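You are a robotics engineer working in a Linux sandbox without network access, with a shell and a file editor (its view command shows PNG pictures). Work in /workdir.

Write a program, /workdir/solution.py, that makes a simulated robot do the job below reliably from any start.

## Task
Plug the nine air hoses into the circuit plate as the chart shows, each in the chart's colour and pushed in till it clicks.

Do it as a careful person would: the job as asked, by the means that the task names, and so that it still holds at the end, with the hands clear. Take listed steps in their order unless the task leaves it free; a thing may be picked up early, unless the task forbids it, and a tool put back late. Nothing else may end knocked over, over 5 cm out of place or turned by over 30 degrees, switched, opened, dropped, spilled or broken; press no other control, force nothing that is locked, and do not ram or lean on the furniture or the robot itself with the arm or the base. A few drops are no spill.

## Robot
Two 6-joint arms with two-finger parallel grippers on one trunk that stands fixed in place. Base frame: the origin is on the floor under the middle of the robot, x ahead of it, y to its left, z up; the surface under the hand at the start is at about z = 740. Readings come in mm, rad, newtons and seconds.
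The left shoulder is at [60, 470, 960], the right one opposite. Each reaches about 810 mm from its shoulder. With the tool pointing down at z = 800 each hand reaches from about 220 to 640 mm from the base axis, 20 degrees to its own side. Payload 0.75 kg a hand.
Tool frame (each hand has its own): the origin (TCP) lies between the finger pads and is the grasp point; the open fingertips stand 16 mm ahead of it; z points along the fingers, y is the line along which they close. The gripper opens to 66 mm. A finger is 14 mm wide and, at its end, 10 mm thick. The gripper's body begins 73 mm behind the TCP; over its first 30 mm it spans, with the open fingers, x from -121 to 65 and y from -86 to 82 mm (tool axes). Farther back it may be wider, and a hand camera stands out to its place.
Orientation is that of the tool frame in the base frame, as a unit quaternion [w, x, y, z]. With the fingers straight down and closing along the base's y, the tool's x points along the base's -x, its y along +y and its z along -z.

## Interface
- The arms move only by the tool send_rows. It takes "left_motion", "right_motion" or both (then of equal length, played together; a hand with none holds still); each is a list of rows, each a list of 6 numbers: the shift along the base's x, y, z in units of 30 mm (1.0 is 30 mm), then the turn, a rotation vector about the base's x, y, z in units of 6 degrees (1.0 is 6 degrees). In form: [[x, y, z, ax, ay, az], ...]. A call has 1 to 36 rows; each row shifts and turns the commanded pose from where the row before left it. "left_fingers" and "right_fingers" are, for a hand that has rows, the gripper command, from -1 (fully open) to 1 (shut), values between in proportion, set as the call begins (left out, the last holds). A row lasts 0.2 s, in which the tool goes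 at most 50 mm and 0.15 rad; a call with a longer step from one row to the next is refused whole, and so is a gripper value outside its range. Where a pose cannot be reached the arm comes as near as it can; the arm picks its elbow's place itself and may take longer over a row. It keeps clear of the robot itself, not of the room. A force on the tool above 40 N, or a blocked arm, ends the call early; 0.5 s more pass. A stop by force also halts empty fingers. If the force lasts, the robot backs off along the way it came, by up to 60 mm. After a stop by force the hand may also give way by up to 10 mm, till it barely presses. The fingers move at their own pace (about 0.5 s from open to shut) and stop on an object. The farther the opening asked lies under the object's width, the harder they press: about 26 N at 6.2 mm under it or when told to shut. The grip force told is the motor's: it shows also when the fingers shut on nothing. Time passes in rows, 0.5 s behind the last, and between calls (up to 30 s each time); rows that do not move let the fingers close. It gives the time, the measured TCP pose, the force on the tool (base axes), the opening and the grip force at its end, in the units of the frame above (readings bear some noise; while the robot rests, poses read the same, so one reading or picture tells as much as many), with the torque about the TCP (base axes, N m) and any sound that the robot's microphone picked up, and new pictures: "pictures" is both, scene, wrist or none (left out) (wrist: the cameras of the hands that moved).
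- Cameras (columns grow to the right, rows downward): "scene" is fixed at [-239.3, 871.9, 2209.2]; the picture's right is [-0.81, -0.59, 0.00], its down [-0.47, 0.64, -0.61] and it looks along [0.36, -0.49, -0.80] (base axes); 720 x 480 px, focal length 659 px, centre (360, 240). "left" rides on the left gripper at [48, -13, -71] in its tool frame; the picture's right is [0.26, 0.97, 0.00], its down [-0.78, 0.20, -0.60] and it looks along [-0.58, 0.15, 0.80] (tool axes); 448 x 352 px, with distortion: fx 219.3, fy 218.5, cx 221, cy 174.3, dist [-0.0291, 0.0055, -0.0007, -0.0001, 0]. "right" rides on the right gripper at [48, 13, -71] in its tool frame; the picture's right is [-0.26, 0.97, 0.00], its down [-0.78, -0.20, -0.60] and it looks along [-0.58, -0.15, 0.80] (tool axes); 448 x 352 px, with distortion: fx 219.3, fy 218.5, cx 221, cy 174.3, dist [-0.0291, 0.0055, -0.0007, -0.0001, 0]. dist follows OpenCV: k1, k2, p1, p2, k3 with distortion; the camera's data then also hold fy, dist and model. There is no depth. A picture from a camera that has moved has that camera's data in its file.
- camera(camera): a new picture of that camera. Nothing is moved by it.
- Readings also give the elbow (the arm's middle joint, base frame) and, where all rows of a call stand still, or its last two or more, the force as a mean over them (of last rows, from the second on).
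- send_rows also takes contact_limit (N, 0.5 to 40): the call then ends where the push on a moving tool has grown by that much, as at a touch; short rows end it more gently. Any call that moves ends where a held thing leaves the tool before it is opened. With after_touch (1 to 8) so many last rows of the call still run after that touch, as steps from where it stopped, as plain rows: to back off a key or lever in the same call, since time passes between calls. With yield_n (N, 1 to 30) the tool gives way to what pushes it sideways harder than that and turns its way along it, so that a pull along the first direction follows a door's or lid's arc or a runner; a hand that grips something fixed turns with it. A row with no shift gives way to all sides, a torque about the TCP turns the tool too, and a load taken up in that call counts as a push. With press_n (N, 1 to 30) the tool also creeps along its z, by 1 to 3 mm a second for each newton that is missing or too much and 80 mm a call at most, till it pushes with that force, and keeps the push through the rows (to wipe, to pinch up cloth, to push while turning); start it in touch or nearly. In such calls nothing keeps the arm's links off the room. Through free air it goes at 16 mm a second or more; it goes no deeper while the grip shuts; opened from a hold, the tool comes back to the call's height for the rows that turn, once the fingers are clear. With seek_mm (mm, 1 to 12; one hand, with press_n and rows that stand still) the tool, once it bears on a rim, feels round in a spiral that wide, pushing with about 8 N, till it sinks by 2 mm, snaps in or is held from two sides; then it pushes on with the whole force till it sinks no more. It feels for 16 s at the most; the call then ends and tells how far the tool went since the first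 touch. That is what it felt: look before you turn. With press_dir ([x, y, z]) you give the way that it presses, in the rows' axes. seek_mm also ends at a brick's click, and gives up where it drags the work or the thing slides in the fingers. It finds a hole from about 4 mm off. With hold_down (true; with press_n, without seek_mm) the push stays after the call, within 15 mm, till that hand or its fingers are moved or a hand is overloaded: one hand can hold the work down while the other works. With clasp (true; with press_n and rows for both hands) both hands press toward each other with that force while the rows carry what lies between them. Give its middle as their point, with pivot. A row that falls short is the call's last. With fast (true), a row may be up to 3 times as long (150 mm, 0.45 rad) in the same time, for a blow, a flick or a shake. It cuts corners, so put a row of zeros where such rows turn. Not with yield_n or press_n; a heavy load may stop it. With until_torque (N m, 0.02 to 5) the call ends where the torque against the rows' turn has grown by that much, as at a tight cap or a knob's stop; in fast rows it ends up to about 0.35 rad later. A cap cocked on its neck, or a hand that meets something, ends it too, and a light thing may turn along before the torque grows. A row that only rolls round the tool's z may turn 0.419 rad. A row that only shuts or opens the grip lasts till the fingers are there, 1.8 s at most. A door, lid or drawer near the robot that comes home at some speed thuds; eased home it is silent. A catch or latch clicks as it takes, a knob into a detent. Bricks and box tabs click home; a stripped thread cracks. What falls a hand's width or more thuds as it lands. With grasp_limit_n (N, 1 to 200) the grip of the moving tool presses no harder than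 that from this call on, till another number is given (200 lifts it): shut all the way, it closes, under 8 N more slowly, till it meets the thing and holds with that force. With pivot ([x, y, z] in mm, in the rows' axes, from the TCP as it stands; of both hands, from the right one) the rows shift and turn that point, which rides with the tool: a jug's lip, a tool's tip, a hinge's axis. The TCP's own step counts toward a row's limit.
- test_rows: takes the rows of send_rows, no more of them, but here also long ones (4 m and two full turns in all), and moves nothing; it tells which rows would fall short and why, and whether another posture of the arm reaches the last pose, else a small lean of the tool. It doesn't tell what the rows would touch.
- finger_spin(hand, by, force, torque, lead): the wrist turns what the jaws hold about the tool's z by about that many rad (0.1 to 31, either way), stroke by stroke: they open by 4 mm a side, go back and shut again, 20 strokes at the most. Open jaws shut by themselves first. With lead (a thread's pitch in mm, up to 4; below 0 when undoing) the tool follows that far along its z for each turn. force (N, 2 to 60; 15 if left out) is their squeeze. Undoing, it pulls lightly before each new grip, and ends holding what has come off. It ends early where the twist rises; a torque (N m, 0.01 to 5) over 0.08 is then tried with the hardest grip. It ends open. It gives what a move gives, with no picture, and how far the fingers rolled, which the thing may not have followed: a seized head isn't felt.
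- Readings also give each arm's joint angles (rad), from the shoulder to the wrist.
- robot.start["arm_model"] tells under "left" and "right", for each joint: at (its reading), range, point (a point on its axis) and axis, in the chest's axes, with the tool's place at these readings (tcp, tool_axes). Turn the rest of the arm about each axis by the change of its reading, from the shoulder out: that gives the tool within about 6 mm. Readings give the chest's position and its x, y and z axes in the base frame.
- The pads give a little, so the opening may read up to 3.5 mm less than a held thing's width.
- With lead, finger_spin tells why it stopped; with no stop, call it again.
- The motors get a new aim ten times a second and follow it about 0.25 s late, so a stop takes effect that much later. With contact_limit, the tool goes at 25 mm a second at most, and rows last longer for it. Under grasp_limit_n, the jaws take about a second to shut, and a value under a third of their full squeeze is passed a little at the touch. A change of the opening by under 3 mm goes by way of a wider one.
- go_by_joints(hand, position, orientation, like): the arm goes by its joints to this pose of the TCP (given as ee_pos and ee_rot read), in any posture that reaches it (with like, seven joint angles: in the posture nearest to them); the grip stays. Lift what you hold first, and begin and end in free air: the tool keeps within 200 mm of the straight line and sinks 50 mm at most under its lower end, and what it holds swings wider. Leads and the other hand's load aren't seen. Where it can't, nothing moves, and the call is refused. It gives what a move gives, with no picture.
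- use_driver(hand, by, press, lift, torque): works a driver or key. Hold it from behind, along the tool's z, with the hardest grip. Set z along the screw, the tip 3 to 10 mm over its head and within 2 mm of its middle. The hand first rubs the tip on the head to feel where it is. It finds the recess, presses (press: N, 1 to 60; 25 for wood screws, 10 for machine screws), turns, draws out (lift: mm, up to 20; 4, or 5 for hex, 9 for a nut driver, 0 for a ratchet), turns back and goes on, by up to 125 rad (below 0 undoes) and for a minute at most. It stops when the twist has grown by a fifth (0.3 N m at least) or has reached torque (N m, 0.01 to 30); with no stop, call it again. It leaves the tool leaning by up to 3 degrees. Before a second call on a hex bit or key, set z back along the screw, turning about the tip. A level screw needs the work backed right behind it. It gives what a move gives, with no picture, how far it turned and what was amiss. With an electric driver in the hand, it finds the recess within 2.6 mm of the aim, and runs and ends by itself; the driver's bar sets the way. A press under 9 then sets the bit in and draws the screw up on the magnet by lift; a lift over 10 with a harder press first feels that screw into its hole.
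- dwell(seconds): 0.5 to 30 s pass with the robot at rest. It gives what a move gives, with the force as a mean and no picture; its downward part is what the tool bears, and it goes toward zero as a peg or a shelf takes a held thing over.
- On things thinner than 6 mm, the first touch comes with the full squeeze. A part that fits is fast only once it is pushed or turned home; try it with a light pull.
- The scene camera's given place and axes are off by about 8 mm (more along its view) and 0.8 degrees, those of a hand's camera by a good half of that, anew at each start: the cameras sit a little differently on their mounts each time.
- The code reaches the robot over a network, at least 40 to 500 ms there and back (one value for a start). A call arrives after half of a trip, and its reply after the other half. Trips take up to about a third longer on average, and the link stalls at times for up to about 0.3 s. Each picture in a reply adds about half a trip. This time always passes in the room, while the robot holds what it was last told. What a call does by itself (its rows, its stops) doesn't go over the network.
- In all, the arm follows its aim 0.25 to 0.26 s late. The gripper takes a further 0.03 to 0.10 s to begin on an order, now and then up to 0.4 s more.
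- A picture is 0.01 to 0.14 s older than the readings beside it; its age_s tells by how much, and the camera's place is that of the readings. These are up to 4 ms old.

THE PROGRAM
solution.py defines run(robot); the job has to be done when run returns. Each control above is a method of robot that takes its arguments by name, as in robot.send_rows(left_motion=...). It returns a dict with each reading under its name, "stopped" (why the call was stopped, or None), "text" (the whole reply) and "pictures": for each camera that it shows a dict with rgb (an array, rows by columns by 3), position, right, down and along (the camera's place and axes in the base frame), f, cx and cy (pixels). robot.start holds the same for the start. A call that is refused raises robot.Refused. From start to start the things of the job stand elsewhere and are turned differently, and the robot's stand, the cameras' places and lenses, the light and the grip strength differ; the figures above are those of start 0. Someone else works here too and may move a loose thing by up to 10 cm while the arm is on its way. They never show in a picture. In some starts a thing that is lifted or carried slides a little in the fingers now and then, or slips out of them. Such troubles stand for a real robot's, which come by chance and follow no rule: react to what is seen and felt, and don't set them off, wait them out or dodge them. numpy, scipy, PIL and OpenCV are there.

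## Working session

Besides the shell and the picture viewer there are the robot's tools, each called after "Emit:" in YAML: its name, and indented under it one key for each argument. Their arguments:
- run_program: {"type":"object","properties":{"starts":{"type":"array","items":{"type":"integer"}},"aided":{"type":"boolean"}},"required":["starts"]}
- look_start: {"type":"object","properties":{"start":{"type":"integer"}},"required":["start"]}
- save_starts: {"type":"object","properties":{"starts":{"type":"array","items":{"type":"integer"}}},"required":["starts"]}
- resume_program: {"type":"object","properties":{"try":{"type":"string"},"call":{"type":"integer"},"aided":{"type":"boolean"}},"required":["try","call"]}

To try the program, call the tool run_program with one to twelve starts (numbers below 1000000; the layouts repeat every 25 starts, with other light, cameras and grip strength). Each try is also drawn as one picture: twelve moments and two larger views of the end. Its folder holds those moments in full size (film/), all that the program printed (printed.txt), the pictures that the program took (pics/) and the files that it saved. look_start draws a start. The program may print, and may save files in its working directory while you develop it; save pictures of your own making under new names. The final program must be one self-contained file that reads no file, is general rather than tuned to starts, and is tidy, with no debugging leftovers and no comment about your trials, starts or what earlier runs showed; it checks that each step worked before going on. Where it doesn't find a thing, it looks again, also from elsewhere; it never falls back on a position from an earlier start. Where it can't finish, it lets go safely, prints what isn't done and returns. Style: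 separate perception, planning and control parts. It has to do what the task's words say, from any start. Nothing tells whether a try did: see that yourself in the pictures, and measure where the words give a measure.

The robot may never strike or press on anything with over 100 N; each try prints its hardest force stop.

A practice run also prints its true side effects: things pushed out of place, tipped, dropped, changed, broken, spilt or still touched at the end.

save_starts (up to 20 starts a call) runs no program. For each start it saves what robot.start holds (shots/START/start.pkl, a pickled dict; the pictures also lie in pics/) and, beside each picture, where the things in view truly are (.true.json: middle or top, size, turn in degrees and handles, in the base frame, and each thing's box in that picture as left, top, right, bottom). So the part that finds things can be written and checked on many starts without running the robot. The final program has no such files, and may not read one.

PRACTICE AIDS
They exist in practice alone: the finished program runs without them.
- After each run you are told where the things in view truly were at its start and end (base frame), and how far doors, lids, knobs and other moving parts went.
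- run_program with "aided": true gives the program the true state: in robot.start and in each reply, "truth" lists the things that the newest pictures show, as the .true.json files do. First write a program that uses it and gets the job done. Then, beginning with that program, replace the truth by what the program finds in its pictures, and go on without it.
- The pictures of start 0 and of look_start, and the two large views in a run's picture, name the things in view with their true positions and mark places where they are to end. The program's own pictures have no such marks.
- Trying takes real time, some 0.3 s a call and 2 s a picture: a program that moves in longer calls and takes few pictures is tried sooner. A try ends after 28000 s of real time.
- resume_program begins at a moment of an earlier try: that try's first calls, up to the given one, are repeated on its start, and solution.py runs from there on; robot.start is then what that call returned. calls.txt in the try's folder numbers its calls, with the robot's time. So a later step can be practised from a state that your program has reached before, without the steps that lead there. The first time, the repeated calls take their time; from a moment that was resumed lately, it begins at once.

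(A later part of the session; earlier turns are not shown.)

```bash
cd /workdir && export OMP_NUM_THREADS=1; cp dev/solution_036.py solution.py; for r in 038_start121 038_start137; do grep -E -B14 'fingers have missed' runs/$r/log.txt | grep -E '# (retrieve|left|TROUBLE|cost)|right_fingers.: 1|left_fingers.: 1' | cut -c1-210; done; sed -n '/^57[0-9] /,/^59[0-9] /p' runs/038_start153/log.txt | cut -c1-330 | head -30
```

```text
   # retrieve [386.4 -22.2 783.3] ax[ 0.51 -0.29 -0.81] q0.00 ang 147.7 left [40.5  0.  33.4] ax[0.81 0.   0.59] q0.00 ang 54.0 [ 0.75  0.75  1.49 -1.97 -0.89  0.39]
   # left [ 0.2  -0.35  0.28  0.09 -0.09  0.02]
377 send_rows t=772.6 left n=3 p=[381.0, -5.5, 835.5] F=[-5.7, 6.5, 1.6] w=0.1 {'left_fingers': 1.0}  
   # TROUBLE Setback: the fingers have missed the plug
   # retrieve [398.8 -36.3 770. ] ax[ 0.62 -0.09 -0.78] q0.00 ang 141.7 left [40.5  0.  33.4] ax[0.81 0.   0.59] q0.00 ang 54.0 [ 0.85  0.73  1.55 -1.92 -0.56  0.52]
   # left [ 0.38  0.08  0.42  0.16 -0.03  0.25]
422 send_rows t=867.6 left n=3 p=[386.6, -30.1, 821.0] F=[-4.8, 4.0, 1.8] w=0.1 {'left_fingers': 1.0}  
   # TROUBLE Setback: the fingers have missed the plug
   # retrieve [388.5 -44.7 776. ] ax[ 0.58 -0.33 -0.74] q0.00 ang 142.0 left [40.5  0.  33.4] ax[0.81 0.   0.59] q0.00 ang 54.0 [ 0.79  0.78  1.47 -1.92 -0.81  0.29]
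   # left [-1.06  0.51  0.41 -0.02  0.17  0.41]
503 send_rows t=1035.3 left n=3 p=[380.6, -27.9, 825.7] F=[-6.1, 5.7, 2.3] w=0.2 {'left_fingers': 1.0}  
   # TROUBLE Setback: the fingers have missed the plug
   # retrieve [292.9 -15.6 778.4] ax[ 0.95 -0.07  0.29] q0.68 ang 73.0 right [ 0.   0.  10.4] ax[ 0.96  0.   -0.27] q0.00 ang 105.6 [ 1.15  1.09  0.72 -0.13  1.69 -1.79]
   # left [ -1.21  -1.57 -17.94  -0.81   0.77   0.83]
694 send_rows t=1411.3 right n=3 p=[289.6, -10.9, 812.3] F=[5.2, 7.2, 0.7] w=19.8 {'right_fingers': 1.0} stopped in row 1 (right hand): the force on the tool passed its limit at 52 N (the readings are from afte
   # TROUBLE Setback: the fingers have missed the plug
   # retrieve [395.2 -31.2 766.7] ax[ 0.61 -0.21 -0.76] q0.00 ang 141.2 left [40.5  0.  33.4] ax[0.81 0.   0.59] q0.00 ang 54.0 [ 0.8   0.74  1.65 -1.53 -0.64  0.1 ]
   # left [-0.25  1.28 -0.26 -0.04 -0.05  0.1 ]
775 send_rows t=1577.4 left n=3 p=[387.3, -15.5, 816.2] F=[-1.9, 2.8, 2.5] w=0.0 {'left_fingers': 1.0}  
   # TROUBLE Setback: the fingers have missed the plug
   # left [-0.93  0.27 -0.13  0.19  0.09 -0.08]
365 send_rows t=692.0 right n=3 p=[323.8, 23.0, 996.9] F=[-3.0, -4.3, 0.2] w=0.0 {'right_fingers': 1.0}  
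   # TROUBLE Setback: the fingers have missed the plug
   # retrieve [425.3 -18.6 795.5] ax[ 0.67  0.34 -0.66] q0.00 ang 134.4 left [40.5  0.  33.4] ax[0.81 0.   0.59] q0.00 ang 54.0 [ 1.08  0.67  1.69  1.03 -0.31 -1.88]
   # left [ 1.25 -1.27  1.91  4.06  2.68 -1.36]
440 send_rows t=841.7 left n=3 p=[381.6, -34.7, 828.0] F=[-1.0, -0.8, 7.8] w=11.9 {'left_fingers': 1.0}  
   # TROUBLE Setback: the fingers have missed the plug
   # retrieve [449.  -15.1 770.1] ax[ 0.75  0.03 -0.66] q0.00 ang 131.7 left [40.5  0.  33.4] ax[0.81 0.   0.59] q0.00 ang 54.0 [ 0.84  0.72  1.64 -1.46 -0.31  0.09]
   # left [-1.34 -0.44 -0.5   0.19  0.29 -0.31]
700 send_rows t=1289.5 left n=3 p=[401.2, -16.5, 802.9] F=[-5.8, 6.5, 2.6] w=0.0 {'left_fingers': 1.0}  
   # TROUBLE Setback: the fingers have missed the plug
570 send_rows t=1150.9 left n=11 p=[407.5, 72.2, 967.1] F=[-7.8, 9.2, -3.4] w=66.0 {'left_fingers': -1.0}  
571 camera {'camera': 'left'}
572 send_rows t=1152.9 left n=6 p=[406.1, 143.0, 965.1] F=[7.1, -8.9, 1.6] w=66.0   
573 camera {'camera': 'left'}
574 send_rows t=1155.5 left n=9 p=[331.2, 332.5, 1028.6] F=[5.2, -3.1, 1.0] w=66.0   
   # loose [429.1  81.9 786.7] ax[ 0.65 -0.73  0.21] q0.97 ang 72.0 False
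   # cost 47.76 merit 0.72 [429.1  81.9 786.7] ax[ 0.65 -0.73  0.21] q0.97 ang 72.0 False [[415.  98. 782.]
 [391. 106. 797.]
 [385.  90. 822.]
 [391.  65. 842.]
 [396.  37. 857.]
 [390.   7. 860.]
 [377.  -6. 836.]]
   # retrieve [434.1 104.  755.2] ax[ 0.74 -0.05 -0.67] q0.00 ang 132.5 left [40.5  0.  33.4] ax[0.81 0.   0.59] q0.00 ang 54.0 [ 0.69  0.64  1.6   0.45  0.8  -2.54]
575 send_rows t=1163.2 left n=27 p=[404.6, 135.1, 872.5] F=[-5.5, 4.0, 0.2] w=28.0 {'left_fingers': 0.1515151515151515}  
576 send_rows t=1165.8 left n=10 p=[400.1, 113.0, 823.0] F=[-6.4, 6.3, 0.2] w=28.0   
577 send_rows t=1168.5 left n=10 p=[398.4, 109.6, 801.0] F=[1.2, -0.1, 2.5] w=28.0   
   # >> settle left
578 send_rows t=1169.7 left n=3 p=[395.8, 107.9, 791.2] F=[0.8, -0.6, 2.5] w=28.0   
   # left [ 0.65  0.22  1.02  0.11 -0.36  0.18]
   # >> close left
579 send_rows t=1171.1 left n=3 p=[395.4, 107.8, 790.8] F=[0.3, 0.6, 3.0] w=2.6 {'left_fingers': 1.0}  
   # expected [41.6 -0.1 31.5] ax[ 0.81 -0.    0.58] q0.00 ang 54.4 got [41.2 -0.2 32. ] ax[ 0.81 -0.    0.58] q0.00 ang 54.4
580 send_rows t=1173.7 left n=10 p=[393.3, 91.6, 848.1] F=[1.2, 0.0, -4.4] w=2.6   
   # CHECKPOINT 580 580
   # >> hand_over
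581 send_rows t=1180.1 left n=17 p=[337.9, 60.5, 890.3] F=[6.3, -3.1, -3.5] w=2.6   
582 send_rows t=1184.6 right n=16 p=[261.3, 11.2, 895.0] F=[-2.2, -5.2, 1.9] w=65.4 {'right_fingers': -1.0}  
583 camera {'camera': 'right'}
   # hanging [343.6  78.3 854.9] ax[ 0.39  0.59 -0.71] q0.88 ang 151.5
```

```bash
cd /workdir; ls; wc -l src/*; diff -r dev/src_036 src | head -300
```

```text
__pycache__
dev
pics
runs
shots
solution.py
src
start0
v
   237 src/a_geometry.py
   283 src/b_ports.py
   344 src/c_plugs.py
   716 src/d_plan.py
   246 src/e_control.py
   705 src/f_job.py
  2531 total
diff -r dev/src_036/c_plugs.py src/c_plugs.py
293a294,298
> def farther(plug, eye):
>     """The same plug somewhat farther along the line of sight."""
>     return Plug(plug.centre + 0.13 * (plug.centre - eye), plug.axis)
> 
> 
296,302c301,311
<     ahead, plugs = unit((expected.centre - picture.pose.p) * [1, 1, 0]), []
<     for guess in [expected] + guess_plugs(picture, colour):
<         if norm(guess.centre - expected.centre) < tolerance + 30:
<             free = fit_plug([picture], colour, guess, lambda plug: plug.axis[:2] / 0.15)
<             tilt = believed(free.axis @ ahead)
<             start = Plug(free.centre, free.axis + (tilt - free.axis @ ahead) * ahead)
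<             plugs.append(fit_plug([picture], colour, start, lambda plug: (plug.axis[None] @ ahead - tilt) / 0.01, 3))
---
>     def fit(guess):
>         free = fit_plug([picture], colour, guess, lambda plug: plug.axis[:2] / 0.15)
>         tilt = believed(free.axis @ ahead)
>         start = Plug(free.centre, free.axis + (tilt - free.axis @ ahead) * ahead)
>         return fit_plug([picture], colour, start, lambda plug: (plug.axis[None] @ ahead - tilt) / 0.01, 3)
> 
>     ahead = unit((expected.centre - picture.pose.p) * [1, 1, 0])
>     plugs = [fit(guess) for guess in [expected] + guess_plugs(picture, colour)
>              if norm(guess.centre - expected.centre) < tolerance + 30]
>     plugs += [fit(farther(plug, picture.pose.p))        # a hose behind a barrel makes it seem larger
>               for plug in plugs if 0.45 < plug.quality < 0.75]
308c317
< def held_plug(picture, colour, tool, expected):
---
> def fit_held(picture, colour, tool, expected):
325a335,344
> 
> 
> def held_plug(picture, colour, tool, expected):
>     """The plug between the fingers, in the tool's frame; where it fits poorly, their very tips may have caught it."""
>     plug = fit_held(picture, colour, tool, expected)
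>     if plug.quality < 0.55:
>         beyond = fit_held(picture, colour, tool, farther(expected, CAMERA_SEAT))
>         if beyond.quality > plug.quality + 0.12:
>             return beyond
>     return plug
diff -r dev/src_036/d_plan.py src/d_plan.py
165c165
< def entanglement(hand, pose, opening, hose):
---
> def entanglement(hand, pose, opening, hose, margin=15):
167c167
<     return 0.01 * shortfall(gaps_to_hand(hand, pose, opening, hose), 15).sum() if len(hose) else 0.0
---
>     return 0.01 * shortfall(gaps_to_hand(hand, pose, opening, hose), margin).sum() if len(hose) else 0.0
255c255
<     def detour(hand, path, rise, retreat, shares):
---
>     def detour(hand, path, rise, retreat, back, shares):
261c261,262
<             place = start.p + share * (goal.p - start.p) + rise * UP + retreat * unit(SHOULDER[hand] - pose.p)
---
>             place = (start.p + share * (goal.p - start.p) + rise * UP
>                      + retreat * unit(SHOULDER[hand] - pose.p) - back * pose.R[:, 2])
270c271
<     detours = [{hand: detour(hand, path, rise, retreat, shares) for hand, path in paths.items()}
---
>     detours = [{hand: detour(hand, path, *swerve, shares) for hand, path in paths.items()}
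272c273
<                for rise, retreat in ((0, 0), (50, 0), (110, 0), (0, 30), (50, 50))]
---
>                for swerve in ((0, 0, 0), (50, 0, 0), (110, 0, 0), (0, 30, 0), (50, 50, 0), (0, 0, 50))]
485a487,488
>             cost += sum(0.1 * entanglement(hand, poses[hand], openings[hand], hose, 50)     # a slack hose bulges
>                         for hand in HANDS if hand not in grips)
581a585,600
> 
> 
> def plan_release(scene, colour, hand, grip, name):
>     """The posture in which to let go of a hose that is in the port `name`: it falls on outwards, best into the open."""
>     seated, options = seated_plug(scene.port(name)), []
>     length = free_length(colour, grip)
>     for place in places_round(seated.centre, (0.42 * length,), (60, 80, 100)):
>         held, landing = Plug(place, -UP), seated.centre + 135 * unit((place - seated.centre) * [1, 1, 0])
>         ahead = scene.plate.to_local(landing)[0]
>         cost = (tautness(length, [seated, held]) + 0.02 * (shortfall(ahead, -30) + shortfall(140, ahead))
>                 + 0.002 * sum(shortfall(norm(landing - plug.centre), 80) for plug in scene.seated_plugs()))
>         for azimuth in azimuths(hand, 10, 110, 20):
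>             pose = pose_around(held, AIR_GRIP, azimuth)
>             crowding = scene.crowding(hand, pose, RELEASE_OPENING) + scene.obstruction(grip.carried(pose))
>             options += [(cost + crowding + strain(q), q) for q in postures(hand, pose)]
>     return cheapest(options)
diff -r dev/src_036/f_job.py src/f_job.py
417,418c417,418
<         """Let go of the hose in hand; one that is in no port is laid on the table beside the plate."""
<         holders = self.holders()
---
>         """Let go of the hose in hand where it can be taken again; one that is in no port is laid beside the plate."""
>         holders, anchors = self.holders(), self.anchors()
421,426d420
<         if holders and not self.anchors():
<             hand = holders[0]
<             plug = Plug(np.r_[self.scene.plate.p[:2] + [-40, 300 * SIDE[hand]], TABLE_Z + 30], [-1, 0, 0])
<             pose = pose_around(plug, AIR_GRIP, 0)
<             self.travel({hand: postures_near(hand, pose.shifted([80, 0, HOSE_LENGTH[self.colour]]))})
<             self.glide({hand: pose})
427a422,429
>             if not anchors:
>                 plug = Plug(np.r_[self.scene.plate.p[:2] + [-40, 300 * SIDE[hand]], TABLE_Z + 30], [-1, 0, 0])
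>                 pose = pose_around(plug, AIR_GRIP, 0)
>                 self.travel({hand: postures_near(hand, pose.shifted([80, 0, HOSE_LENGTH[self.colour]]))})
>                 self.glide({hand: pose})
>             elif len(anchors) == 1:
>                 release = plan_release(self.scene, self.colour, hand, self.grips[hand], anchors[0])
>                 self.travel({hand: [chosen(release, 'put the hose down')]}, 90.0)
674c676
<             skills.let_go(holders[0])
---
>             skills.put_down()
691,694c693
<         if not seen:
<             skills.retrieve(middle, dict.fromkeys(HANDS, 0))
<             return
<         if pick[0] > self.AWKWARD:
---
>         if seen and pick[0] > self.AWKWARD:
699c698,701
<         skills.pick(*chosen(pick, f'pick a {skills.colour} hose'))
---
>         if pick[1]:
>             skills.pick(*pick[1])
>         else:
>             skills.retrieve(middle, dict.fromkeys(HANDS, 0))
```

```bash
cd /workdir; cat src/f_job.py
```

```text
# =============================================================================
# Control: the skills
# =============================================================================

# Views of the plate for the left hand (mirrored for the right): place from the plate's origin, azimuth and tilt.
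PLATE_VIEWS = [((-30, 90, 108), -20, 0), ((-10, 60, 98), -55, 10), ((0, 60, 68), -80, 45),
               ((-30, 30, 68), -15, 45), ((20, 150, 108), -95, 10)]
# Where to look for hoses on the table, from the plate's origin, for the left hand (mirrored for the right).
TABLE_VIEWS = [(-30, 345), (150, 345), (-60, 460), (130, 460), (-80, 250), (260, 330),
               (60, 260), (40, 420), (250, 480), (-110, 370)]


class Skills:
    """What the two hands can do with a hose. Every skill checks its result and raises Trouble if it fails."""

    def __init__(self, rig):
        self.rig = rig
        self.seated = set()                             # ports that have their plug
        self.unchecked = set()                          # those of them that have to be looked at
        self.grips = {hand: None for hand in HANDS}     # the plug that a hand holds, in its tool frame
        self.colour, self.ports = None, ()              # of the hose in hand
        self.setbacks = []
        self.dropped_at = None                          # where the hose in hand has left the fingers
        self.sighted = {}                               # for each colour, where plugs of it were last seen
        self.random = np.random.default_rng(0)

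    @property
    def scene(self):
        return Scene(self.rig.calibration.plate(), self.seated, self.setbacks)

    def begin(self, colour, ports):
        self.colour, self.ports, self.setbacks, self.dropped_at = colour, ports, [], None

    def setback(self, hand, message):
        """Remember the pose at which a step has failed, and return the Trouble to raise."""
        self.setbacks.append((hand, self.rig.pose(hand)))
        return Trouble(message)

    @contextmanager
    def planned(self, postures):
        """Should the enclosed step fail, its hands' planned postures count as setbacks too."""
        try:
            yield
        except Trouble:
            self.setbacks += [(hand, forward(hand, q)) for hand, q in postures.items()]
            raise

    def holders(self):
        """The hands that hold the hose, going by their openings."""
        for hand, grip in self.grips.items():
            if grip and self.rig.width(hand) < 1.2:
                self.grips[hand], self.dropped_at = None, self.rig.pose(hand).p
            elif grip and self.rig.width(hand) < 7 and not by_the_neck(grip):
                self.grips[hand] = NECK_GRIP
        return [hand for hand in HANDS if self.grips[hand]]

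    def require_hold(self, *hands):
        if not set(hands) <= set(self.holders()):
            raise Trouble('the hose has slipped out of the fingers')

    def require_no_slip(self):
        """Every hand that has shut its fingers has to hold the hose still."""
        self.require_hold(*(hand for hand in HANDS if self.rig.openings[hand] == 0))

    def anchors(self):
        """The ports in which the hose in hand is seated."""
        return [name for name in self.ports if name in self.seated]

    def rivals(self):
        """For each other unfinished hose of the colour in hand, the ports in which it is seated."""
        return [self.seated.intersection(ports) for colour, *ports in CHART
                if colour == self.colour and tuple(ports) != self.ports and not self.seated.issuperset(ports)]

    def doubted(self):
        """The ports that have to be looked at; a plug that is pulled out of any of them pops."""
        if self.rig.heard('pop'):
            self.unchecked = set(self.seated)
        return self.unchecked

    # ---- moving about ----

    def move(self, paths, speed, openings=None):
        """Follow paths; hands that meet something go back the way they came."""
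        mishap = self.rig.follow(paths, speed, openings)
        if mishap:
            troubles = [self.setback(hand, f'a move has failed: {mishap}') for hand in paths]
            if 'left the tool' not in mishap:
                self.rig.follow(stretches(paths, self.rig.progress(paths), 0), 60.0)
            raise troubles[0]

    def travel(self, goals, speed=160.0, openings=None):
        """Take hands to one of their goal postures, clear of the scene and without stretching the hose."""
        rig, scene, grips = self.rig, self.scene, {hand: self.grips[hand] for hand in self.holders()}
        widths = {hand: HOLDING if hand in grips else max(rig.openings[hand], (openings or {}).get(hand, 0))
                  for hand in HANDS}
        paths = route(scene, {hand: rig.posture(hand) for hand in HANDS}, goals, widths,
                      hose_load(scene, self.colour, grips, self.anchors()))
        self.move(paths, min(speed, 120.0) if set(grips) & set(goals) else speed, openings)
        for hand in rig.adrift & set(goals):
            rig.go_by_joints(hand, paths[hand][-1])

    def glide(self, goals, speed=80.0):
        """Take hands to poses along straight lines."""
        self.move({hand: straight_path(hand, self.rig.posture(hand), goal) for hand, goal in goals.items()}, speed)

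    def rest(self, *hands):
        self.travel({hand: rest_postures(self.scene, hand) for hand in hands}, 200.0)

    def withdraw(self, hand):
        """Draw the empty fingers back and go out of the way."""
        for goal in way_back(self.scene, hand, self.rig.pose(hand), self.rig.openings[hand]):
            self.glide({hand: goal})
        self.rest(hand)

    def regroup(self):
        """After a failed step, take empty hands out of the way and raise the others off the plate."""
        rig = self.rig
        rig.wait(1.0)
        holders = self.holders()
        for hand in HANDS:
            away = norm(rig.pose(hand).p - forward(hand, rest_postures(self.scene, hand)[0]).p) > 30
            if hand not in holders and (away or rig.openings[hand] == 0):
                rig.fingers(hand, max(rig.openings[hand], RELEASE_OPENING))
                self.withdraw(hand)
        rise = TABLE_Z + PORT_HEIGHT + 70 - min((rig.pose(hand).p[2] for hand in holders), default=np.inf)
        if rise > 5:
            self.glide({hand: rig.pose(hand).shifted(rise * UP) for hand in holders}, 60.0)
        for hand in holders:
            self.inspect_grip(hand)

    # ---- looking ----

    def survey(self, hand):
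        """Find the plate and calibrate an arm on its ports."""
        calibration, good = self.rig.calibration, 0
        for count, (place, azimuth, tilt) in enumerate(PLATE_VIEWS * 4):
            offset = np.multiply(place, [1, SIDE[hand], 1]) + (count >= 5) * self.random.uniform([-60, -60, 0], 60)
            pose = Pose(calibration.plate().p + offset, leaning(np.radians(azimuth) * SIDE[hand], np.radians(tilt)))
            self.travel({hand: postures_near(hand, pose)}, 200.0)
            picture = self.rig.look(hand)
            good += calibration.search(picture) if good < 2 else len(calibration.learn(picture, 8)) >= 3
            if good == len(PLATE_VIEWS):
                calibration.refit()
                return self.rest(hand)
        raise Trouble(f'the {hand} camera does not find the plate')

    def look_down(self, place, distance):
        """A picture of a place on the table, by the hand on that side."""
        hand = 'left' if place[1] > self.scene.plate.p[1] else 'right'
        if norm((self.rig.pose(OTHER[hand]).p - place)[:2]) < 300:
            self.rest(OTHER[hand])
        distance += 80 * over_plate(self.scene, place, 25)
        self.travel({hand: viewing_postures(hand, np.r_[place[:2], TABLE_Z], distance)}, 200.0, {hand: FULL_OPENING})
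        return self.rig.look(hand)

    def find_hose(self):
        """Look over the table, first where the colour was last seen, for plugs: those seen, and the easiest pick."""
        scene, lead, length = self.scene, self.sighted.get(self.colour), HOSE_LENGTH[self.colour]
        views = [np.r_[scene.plate.p[:2] + [x, y * side], TABLE_Z] for x, y in TABLE_VIEWS for side in (-1, 1)]
        if lead is not None:
            views = [lead] + sorted(views, key=lambda view: norm(view - lead))
        anchors = [scene.port(name) for ports in self.rivals() for name in ports]
        seen, options, visited = [], [], []
        while views and len(visited) < 30 and cheapest(options)[0] >= 15 * min(len(options), 8):
            view = views.pop(0)
            if not on_bench(scene, view) or any(norm(view - other) < 50 for other in visited):
                continue
            visited.append(view)
            picture = self.look_down(view, 235)
            plugs = {colour: [plug for plug in lying_plugs(picture, colour) if on_table(scene, picture, plug)]
                     for colour in TINTS}
            for colour in plugs:
                places = [plug.centre for plug in plugs[colour] if not plug.doubtful]
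                if places:
                    self.sighted[colour] = np.mean(places, axis=0)
            free = [plug for plug in plugs[self.colour] if all(norm(plug.tail - anchor) > length for anchor in anchors)]
            seen += free
            options.append(plan_pick(scene, free, sum(plugs.values(), [])))
            views = [np.r_[plug.point(along)[:2], TABLE_Z] for plug in free for along in (0, -length - 40)] + views
        return seen, cheapest(options)

    def find_pinch(self, plug):
        """Look along the hose of a lying plug for the easiest place to pinch it."""
        picture = self.look_down(plug.point(-0.5 * HOSE_LENGTH[self.colour]), 280)
        self.rest(picture.hand)
        return plan_pinch(self.scene.in_detail(), hose_stretches(picture, self.colour, plug))

    def look_twice(self, place):
        """Two pictures of a place on the plate from a little apart."""
        rig, hand = self.rig, 'left' if place[1] > 0 else 'right'
        self.travel({hand: viewing_postures(hand, place, 260)}, 200.0, {hand: FULL_OPENING})
        pictures = [rig.look(hand)]
        self.travel({hand: [shifted_posture(hand, rig.posture(hand), 70 * SIDE[hand] * rig.pose(hand).R[:, 1])]})
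        pictures.append(rig.look(hand))
        self.rest(hand)
        return pictures

    def find_loose(self, centre, reaching):
        """Look round a place for a plug of the hose in hand, however it lies, that is in no port."""
        scene, colour, options, pictures = self.scene.in_detail(), self.colour, [], []
        anchors = [seated_plug(scene.port(name)) for name in self.anchors()]
        for count, place in enumerate([centre] + places_round(centre, [110], [0])[::2], 1):
            pictures += self.look_twice(place + self.random.uniform(-1, 1, 3) * [30, 30, 0] * (count > 1))
            for plug in loose_plugs(pictures[-2:], colour, scene.seated_plugs()):
                distance, height = norm(plug.centre - centre), plug.centre[2] - TABLE_Z
                note('loose', P(plug), plug.doubtful)
                if anchors and distance > HOSE_LENGTH[colour] + 45 or not on_bench(scene, plug.centre):
                    continue
                if anchors:
                    earlier = [picture for picture in pictures[:-2] if picture.shows([plug.tail, anchors[0].tail], 40).all()]
                    plug, hose, merit = with_hose(earlier[-2:] + pictures[-2:], colour, plug, anchors[0])
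                else:
                    hose, merit = trace_neck(pictures[-2:], colour, plug), 1.0
                if height < 13 and merit < 0.65 and self.rivals():      # one of the hoses that lie on the table
                    continue
                cost, option = plan_retrieval(scene, plug, hose, reaching)
                note('cost', cost, 'merit', merit, P(plug), plug.doubtful, hose[::16].round())
                options.append((cost + 0.1 * distance + 40 * (height < 22) + 500 * shortfall(merit, 0.8), option))
            if cheapest(options)[0] < 25 + 15 * count:
                break
        return chosen(cheapest([option for option in options if option[0] < 250]), f'take the loose {colour} hose')

    def check_ports(self, names):
        """Look at doubted ports with a free hand; one that is seen to be empty counts as not done."""
        rig, free = self.rig, [hand for hand in HANDS if hand not in self.holders()]
        for name in sorted(names, key=PORT_NAMES.index) * 3:
            scene, poses = self.scene, {hand: rig.pose(hand) for hand in HANDS}
            view = name in self.doubted() and plan_view(scene, scene.port(name), free, poses)[1]
            if not view:
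                continue
            hand, q = view
            self.travel({hand: [q]}, 200.0, {hand: FULL_OPENING})
            picture = rig.look(hand)
            self.setbacks.append((hand, rig.pose(hand)))
            self.rest(hand)
            for port in list(self.unchecked):
                empty = find_port(picture, scene.port(port), 3) is not None
                if empty != shows_barrel(picture, PORT_COLOURS[port], seated_plug(scene.port(port))):
                    note('checked', port, not empty)
                    self.unchecked.remove(port)
                    if empty:
                        self.seated.remove(port)
        note('unchecked', self.unchecked)
        self.unchecked -= set(names)

    def review(self):
        """Look at every port that counts as done."""
        self.unchecked = set(self.seated)
        self.check_ports(set(self.seated))

    def sight_lying(self, hand, expected):
        """A closer look at a plug that has been seen on the table."""
        plugs = lying_plugs(self.rig.look(hand), self.colour)
        distance, plug = cheapest([(norm(plug.centre - expected.centre), plug) for plug in plugs])
        if distance < 20 and plug.doubtful and plug.axis @ expected.axis < 0:
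            plug = plug.reversed()
        if distance > 20 or plug.axis @ expected.axis < 0.8:
            raise Trouble('the plug is not where it was')
        return plug

    def sight_hanging(self, hand, expected):
        """The free plug of the hose that the other hand holds, and the picture of it; it may still be swinging."""
        tolerance = min(28 + 4 * len(self.setbacks), 70) if self.anchors() else 70
        for _ in range(3):
            self.require_hold(OTHER[hand])
            picture = self.rig.look(hand)
            plug = hanging_plug(picture, self.colour, expected, tolerance, self.scene.seated_plugs())
            note('hanging', plug and P(plug))
            if plug:
                return plug, picture
            self.rig.wait(1.5)
        raise self.setback(hand, 'the hanging plug is not in view')

    def sight_offered(self, hand, expected, grip):
        """The plug that the other hand offers, and the plug at which to aim `grip` to take it."""
        if self.anchors() and by_the_neck(grip):
            plug, pictures = expected, [self.rig.look(either) for either in HANDS]
< truncated lines 280-387 >
...       note('SHIFT', handover.place - plug.centre)
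                self.glide({holder: rig.pose(holder).shifted(handover.place - plug.centre)}, 30.0)
                plug, target = self.sight_offered(taker, Plug(handover.place, plug.axis), grip)
            for stage, calm in zip(STAND_OFFS[1:], (12, 6)):
                for _ in range(4):
                    self.glide({taker: stand_off(goal(), stage)})
                    before, (plug, target) = target, self.sight_offered(taker, plug, grip)
                    if norm(target.centre - before.centre) < calm:
                        break
                    rig.wait(1.0)
            rig.settle(taker, goal(), 1.5, 3)
            self.close(taker, target)
        if not self.anchors():
            self.glide({holder: rig.pose(holder).shifted(-45 * UP)})

    def let_go(self, hand, opening=RELEASE_OPENING):
        self.rig.fingers(hand, opening)
        self.grips[hand] = None
        self.withdraw(hand)

    def pass_on(self, hand, site):
        """With both hands on the hose, leave it hanging from the other one."""
        holder = OTHER[hand]
        handover = chosen(plan_handover(self.scene, self.colour, holder, self.grips[holder], self.grips[hand], site),
                          'pass the hose on')
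        self.travel({hand: [handover.taking], holder: [shifted_posture(holder, handover.holding, -40 * UP)]})
        self.require_hold(holder)
        self.let_go(hand, FULL_OPENING)

    def put_down(self):
        """Let go of the hose in hand where it can be taken again; one that is in no port is laid beside the plate."""
        holders, anchors = self.holders(), self.anchors()
        for hand in holders[1:]:
            self.let_go(hand)
        for hand in holders[:1]:
            if not anchors:
                plug = Plug(np.r_[self.scene.plate.p[:2] + [-40, 300 * SIDE[hand]], TABLE_Z + 30], [-1, 0, 0])
                pose = pose_around(plug, AIR_GRIP, 0)
                self.travel({hand: postures_near(hand, pose.shifted([80, 0, HOSE_LENGTH[self.colour]]))})
                self.glide({hand: pose})
            elif len(anchors) == 1:
                release = plan_release(self.scene, self.colour, hand, self.grips[hand], anchors[0])
                self.travel({hand: [chosen(release, 'put the hose down')]}, 90.0)
            self.let_go(hand)

    # ---- plugging in ----

    def bring_first(self, hand, ports):
        """Bring a hand's plug over the first port, and the other end near it."""
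        other = OTHER[hand]
        way, waiting = chosen(plan_first_plug(self.scene, self.colour, hand, ports, self.grips), f'reach {ports[0]}')
        self.travel({hand: [way.over(100)], other: [shifted_posture(other, waiting, 55 * UP)]})
        self.require_hold(hand, other)
        self.glide({hand: forward(hand, way.over(45)), other: forward(other, waiting)})
        return way

    def bring_second(self, hand, name):
        way = chosen(cheapest(ways_to(self.scene, hand, name, self.grips[hand])), f'reach {name}')
        self.travel({hand: [way.over(90)]}, 90.0)
        return way

    def tip(self, hand):
        return self.rig.pose(hand).to_world(self.grips[hand].tip)

    def plug_in(self, way):
        """Guide the plug to its port by the camera, feel for the hole and push till it clicks."""
        rig, hand, port, search = self.rig, way.hand, way.port, HoleSearch(way.azimuth)

        def aim(height):
            return pose_around(plug_over(port + search.best(), height), steered(self.grips[hand]), way.azimuth)

        for attempt in range(9):
            if attempt % 3 == 0:
                self.glide({hand: aim(18)}, 60.0)
                self.require_hold(hand)
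                picture = rig.look(hand)
                fit = fit_for_plugging(self.inspect_grip(hand, picture), 2.7 if self.anchors() else 0.8)
                port = rig.calibration.port_as_seen(picture, way.name, self.seated)
                note('held', P(self.grips[hand]), 'port', port - way.port)
                if not fit:
                    raise Trouble('the plug has shifted in the fingers')
            for height in (9, 4, 4):
                if rig.nudge(hand, rig.pose(hand).step_to(aim(height)))['stopped']:
                    raise self.setback(hand, f'the way to {way.name} is blocked')
                if height < 9 and norm((aim(height).p - rig.pose(hand).p)[:2]) < 1.3:
                    break
            note('above', (self.tip(hand) - port) @ about_z(way.azimuth), 'for', search.best() @ about_z(way.azimuth))
            rig.heard('snap')
            rig.exert(hand, aim(-1.5).p - rig.pose(hand).p, [-2 * UP])
            landing = self.tip(hand) - port
            note('landing', landing @ about_z(way.azimuth))
            if self.seat(hand, port):
                note('SEATED', way.name, hand, attempt, landing @ about_z(way.azimuth), (self.tip(hand) - port) @ about_z(way.azimuth))
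                self.seated.add(way.name)
                rig.exert(hand, 0 * UP, [0 * UP])
                return
            search.missed(landing)
        raise self.setback(hand, f'the plug does not click into {way.name}')

    def seat(self, hand, port):
        """Push the plug home, or else draw it out again. True if the port has taken it."""
        if self.push_home(hand, port):
            return True
        if self.holds_against(hand, port, 3, (4,)):
            note('JAMMED')
            self.rig.exert(hand, 0 * UP, [0 * UP])
            self.rig.fingers(hand, RELEASE_OPENING)         # let go, the plug rights itself in the port
            self.rig.fingers(hand, 0)
            self.require_hold(hand)
            self.inspect_grip(hand)
            if self.push_home(hand, port):
                return True
            if self.holds_against(hand, port, PIN_LENGTH + 0.5, (4, 6, 8)):       # home, though no click was heard
                note('SILENT')
                self.work(hand, -2.0, -13, False)
                return True
        self.draw_out(hand, port)
        return False

    def work(self, hand, shift, force, stuck):
        """Push or pull a plug along its pin; a stuck one is rocked to all sides meanwhile."""
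        ahead, aside, _ = about_z(heading(self.rig.pose(hand).R[:, 2])).T
        sways = [-ahead, ahead, -aside, aside] if stuck else []
        self.rig.exert(hand, shift * UP, [force * UP + 6.0 * sway for sway in sways] + [force * UP])
        self.require_hold(hand)
        if by_the_neck(self.grips[hand]):
            raise Trouble('the plug has slid through the fingers')

    def push_home(self, hand, port):
        """Push ever harder while the pin sinks into the port. True at the click, False if it bears on the rim."""
        stuck = False
        for force in (5, 8, 11, 13, 15, 17, 17):
            before, rocked = self.tip(hand)[2], stuck
            self.work(hand, -2.0, -force, stuck)
            offset = self.tip(hand) - port
            note('push', force, offset)
            if self.rig.heard('snap'):
                return True
            stuck = before - self.tip(hand)[2] < 0.7
            if rocked and stuck and offset[2] > -2.5 or offset[2] < -PIN_LENGTH - 4 or norm(offset[:2]) > 7:
                break
        return False

    def holds_against(self, hand, port, depth, pulls):
        """Whether the pin is in the port by some depth and stays there against light pulls."""
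        start = self.tip(hand) - port
        if start[2] > -depth or norm(start[:2]) > 4.5:
            return False
        for force in pulls:
            self.work(hand, 5.0, force, False)
            if (self.tip(hand) - port)[2] > start[2] + 1.5 + 0.25 * force:
                return False
        return True

    def draw_out(self, hand, port):
        """Lift a plug that has not clicked clear of its port."""
        def inside():
            return self.tip(hand)[2] < port[2] + 4

        for force in (5, 7, 9, 12, 12):
            if inside():
                self.work(hand, 3.0, force, force > 7)
        if inside():
            raise self.setback(hand, 'the plug is stuck in its port without a click')


# =============================================================================
# Control: the job
# =============================================================================

class Job:
    """Works through the chart, choosing each step from what the hands hold and which ports are done."""

    TURNS = 20                  # at one hose or another
    FAILURES_PER_HOSE = 3
    STEPS_PER_HOSE = 24
    AWKWARD = 220               # the cost of a pick beyond which the hose is rather pulled clear first
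    OUT_OF_REACH = 400          # the cost of reaching a port beyond which the hose is rather left to the other hand
    TROUBLES_PER_HOLD = 4       # after so many, a hose is put down and taken afresh
    TROUBLES_PER_TURN = 12

    def __init__(self, robot):
        self.skills = Skills(Rig(robot))
        self.roles = {}
        self.failures = Counter()

    def run(self):
        skills = self.skills
        if any(self.attempt(self.prepare) for _ in range(3)):
            for colour, ports in itertools.islice(iter(self.next_hose, None), self.TURNS):
                self.connect(colour, ports)
                self.failures[ports] += not skills.seated.issuperset(ports)
                if skills.doubted() or not self.next_hose():
                    self.attempt(skills.review)
        self.attempt(skills.regroup)
        for colour, ports in self.unfinished():
            print(f'Not done: the {colour} hose from {ports[0]} to {ports[1]}.')
        if not self.unfinished():
            print('All nine hoses are plugged in.')

    def unfinished(self):
        return [(colour, tuple(ports)) for colour, *ports in CHART if not self.skills.seated.issuperset(ports)]

    def next_hose(self):
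        """The hose to work on: of those that have failed least often, first one with an end in a port."""
        return min((hose for hose in self.unfinished() if self.failures[hose[1]] < self.FAILURES_PER_HOSE), default=None,
                   key=lambda hose: (self.failures[hose[1]], self.skills.seated.isdisjoint(hose[1])))

    def attempt(self, action):
        try:
            action()
        except (Trouble, self.skills.rig.robot.Refused) as trouble:
            print(f'Setback: {trouble}')
            return False
        return True

    def prepare(self):
        skills = self.skills
        for hand in HANDS:
            skills.rig.go_by_joints(hand, min(rest_postures(skills.scene, hand), key=strain))
        for hand in HANDS:
            skills.survey(hand)

    def connect(self, colour, ports):
        """Plug in one hose, or leave it safely."""
        skills, troubles, with_hold = self.skills, 0, Counter()
        skills.begin(colour, ports)
        for _ in range(self.STEPS_PER_HOSE):
            if not self.attempt(self.step):
                troubles += 1
                self.attempt(skills.regroup)
                stage = len(skills.anchors())
                with_hold[stage] += bool(skills.holders())
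                if with_hold[stage] == self.TROUBLES_PER_HOLD:
                    self.attempt(skills.put_down)
                    del with_hold[stage]
                    self.roles.pop(ports, None)
            if skills.seated.issuperset(ports) or troubles == self.TROUBLES_PER_TURN:
                break
        if not self.attempt(skills.put_down):
            for hand in skills.holders():
                self.attempt(lambda: skills.let_go(hand))

    def step(self):
        """Do the next thing for the hose in hand."""
        skills = self.skills
        skills.require_no_slip()
        if skills.anchors():
            self.step_to_second_port()
        else:
            self.step_to_first_port()

    def step_to_first_port(self):
        skills = self.skills
        colour, ports, scene, grips, holders = skills.colour, skills.ports, skills.scene, skills.grips, skills.holders()
        if ports not in self.roles:
            self.roles[ports] = chosen(plan_roles(scene, colour, ports), f'reach {ports[0]} and {ports[1]}')
        (first, name), (second, last) = self.roles[ports]
        site = (scene.port(name) + scene.port(last)) / 2
        wanted = {hand: AIR_GRIP if hand in (first, second) else NECK_GRIP for hand in HANDS}
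        amiss = [hand for hand in holders
                 if not (by_the_neck(grips[hand]) if wanted[hand] is NECK_GRIP else fit_for_plugging(grips[hand]))]
        if not holders:
            self.fetch()
        elif len(holders) == 1:
            hand = holders[0]
            skills.hand_over(chosen(plan_handover(scene, colour, hand, grips[hand], wanted[OTHER[hand]], site), 'hand over'))
        elif amiss:
            skills.pass_on(amiss[0], site)
        else:
            skills.plug_in(skills.bring_first(first, (name, last)))
            skills.let_go(first)

    def step_to_second_port(self):
        skills = self.skills
        colour, scene, grips, holders = skills.colour, skills.scene, skills.grips, skills.holders()
        anchor, = skills.anchors()
        name, = set(skills.ports) - {anchor}
        necks = [hand for hand in holders if by_the_neck(grips[hand])]
        ready = [hand for hand in holders if fit_for_plugging(grips[hand], 2.0)]
        if len(holders) == 2:
            skills.let_go(OTHER[(ready or necks or holders)[0]])
        elif anchor in skills.doubted():
            skills.check_ports([anchor])
            if holders and not skills.anchors():
                skills.lift(holders[0])
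        elif not holders:
            skills.retrieve(scene.port(anchor), reaching_costs(scene, name))
        elif reaching_costs(scene, name)[OTHER[necks[0]] if necks else holders[0]] > self.OUT_OF_REACH:
            skills.put_down()
        elif ready:
            skills.plug_in(skills.bring_second(ready[0], name))
            skills.let_go(ready[0])
        else:
            hand = holders[0]
            skills.hand_over(chosen(plan_anchored_handover(scene, colour, hand, grips[hand], anchor), 'change grips'))

    def fetch(self):
        """Get a hose in hand: one that has fallen on the plate, or else one from the table."""
        skills = self.skills
        middle, fallen = skills.scene.plate.to_world([40, 0, 0]), skills.dropped_at
        skills.dropped_at = None
        if fallen is not None and abs(fallen[1] - middle[1]) < 220:
            skills.retrieve(np.r_[fallen[:2], middle[2]], dict.fromkeys(HANDS, 0))
            return
        seen, pick = skills.find_hose()
        if seen and pick[0] > self.AWKWARD:
            cost, pinch = skills.find_pinch(max(seen, key=lambda plug: plug.quality - plug.doubtful))
            if self.AWKWARD + cost < pick[0]:
                skills.pull_clear(*pinch)
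                return
        if pick[1]:
            skills.pick(*pick[1])
        else:
            skills.retrieve(middle, dict.fromkeys(HANDS, 0))


def run(robot):
    Job(robot).run()
```

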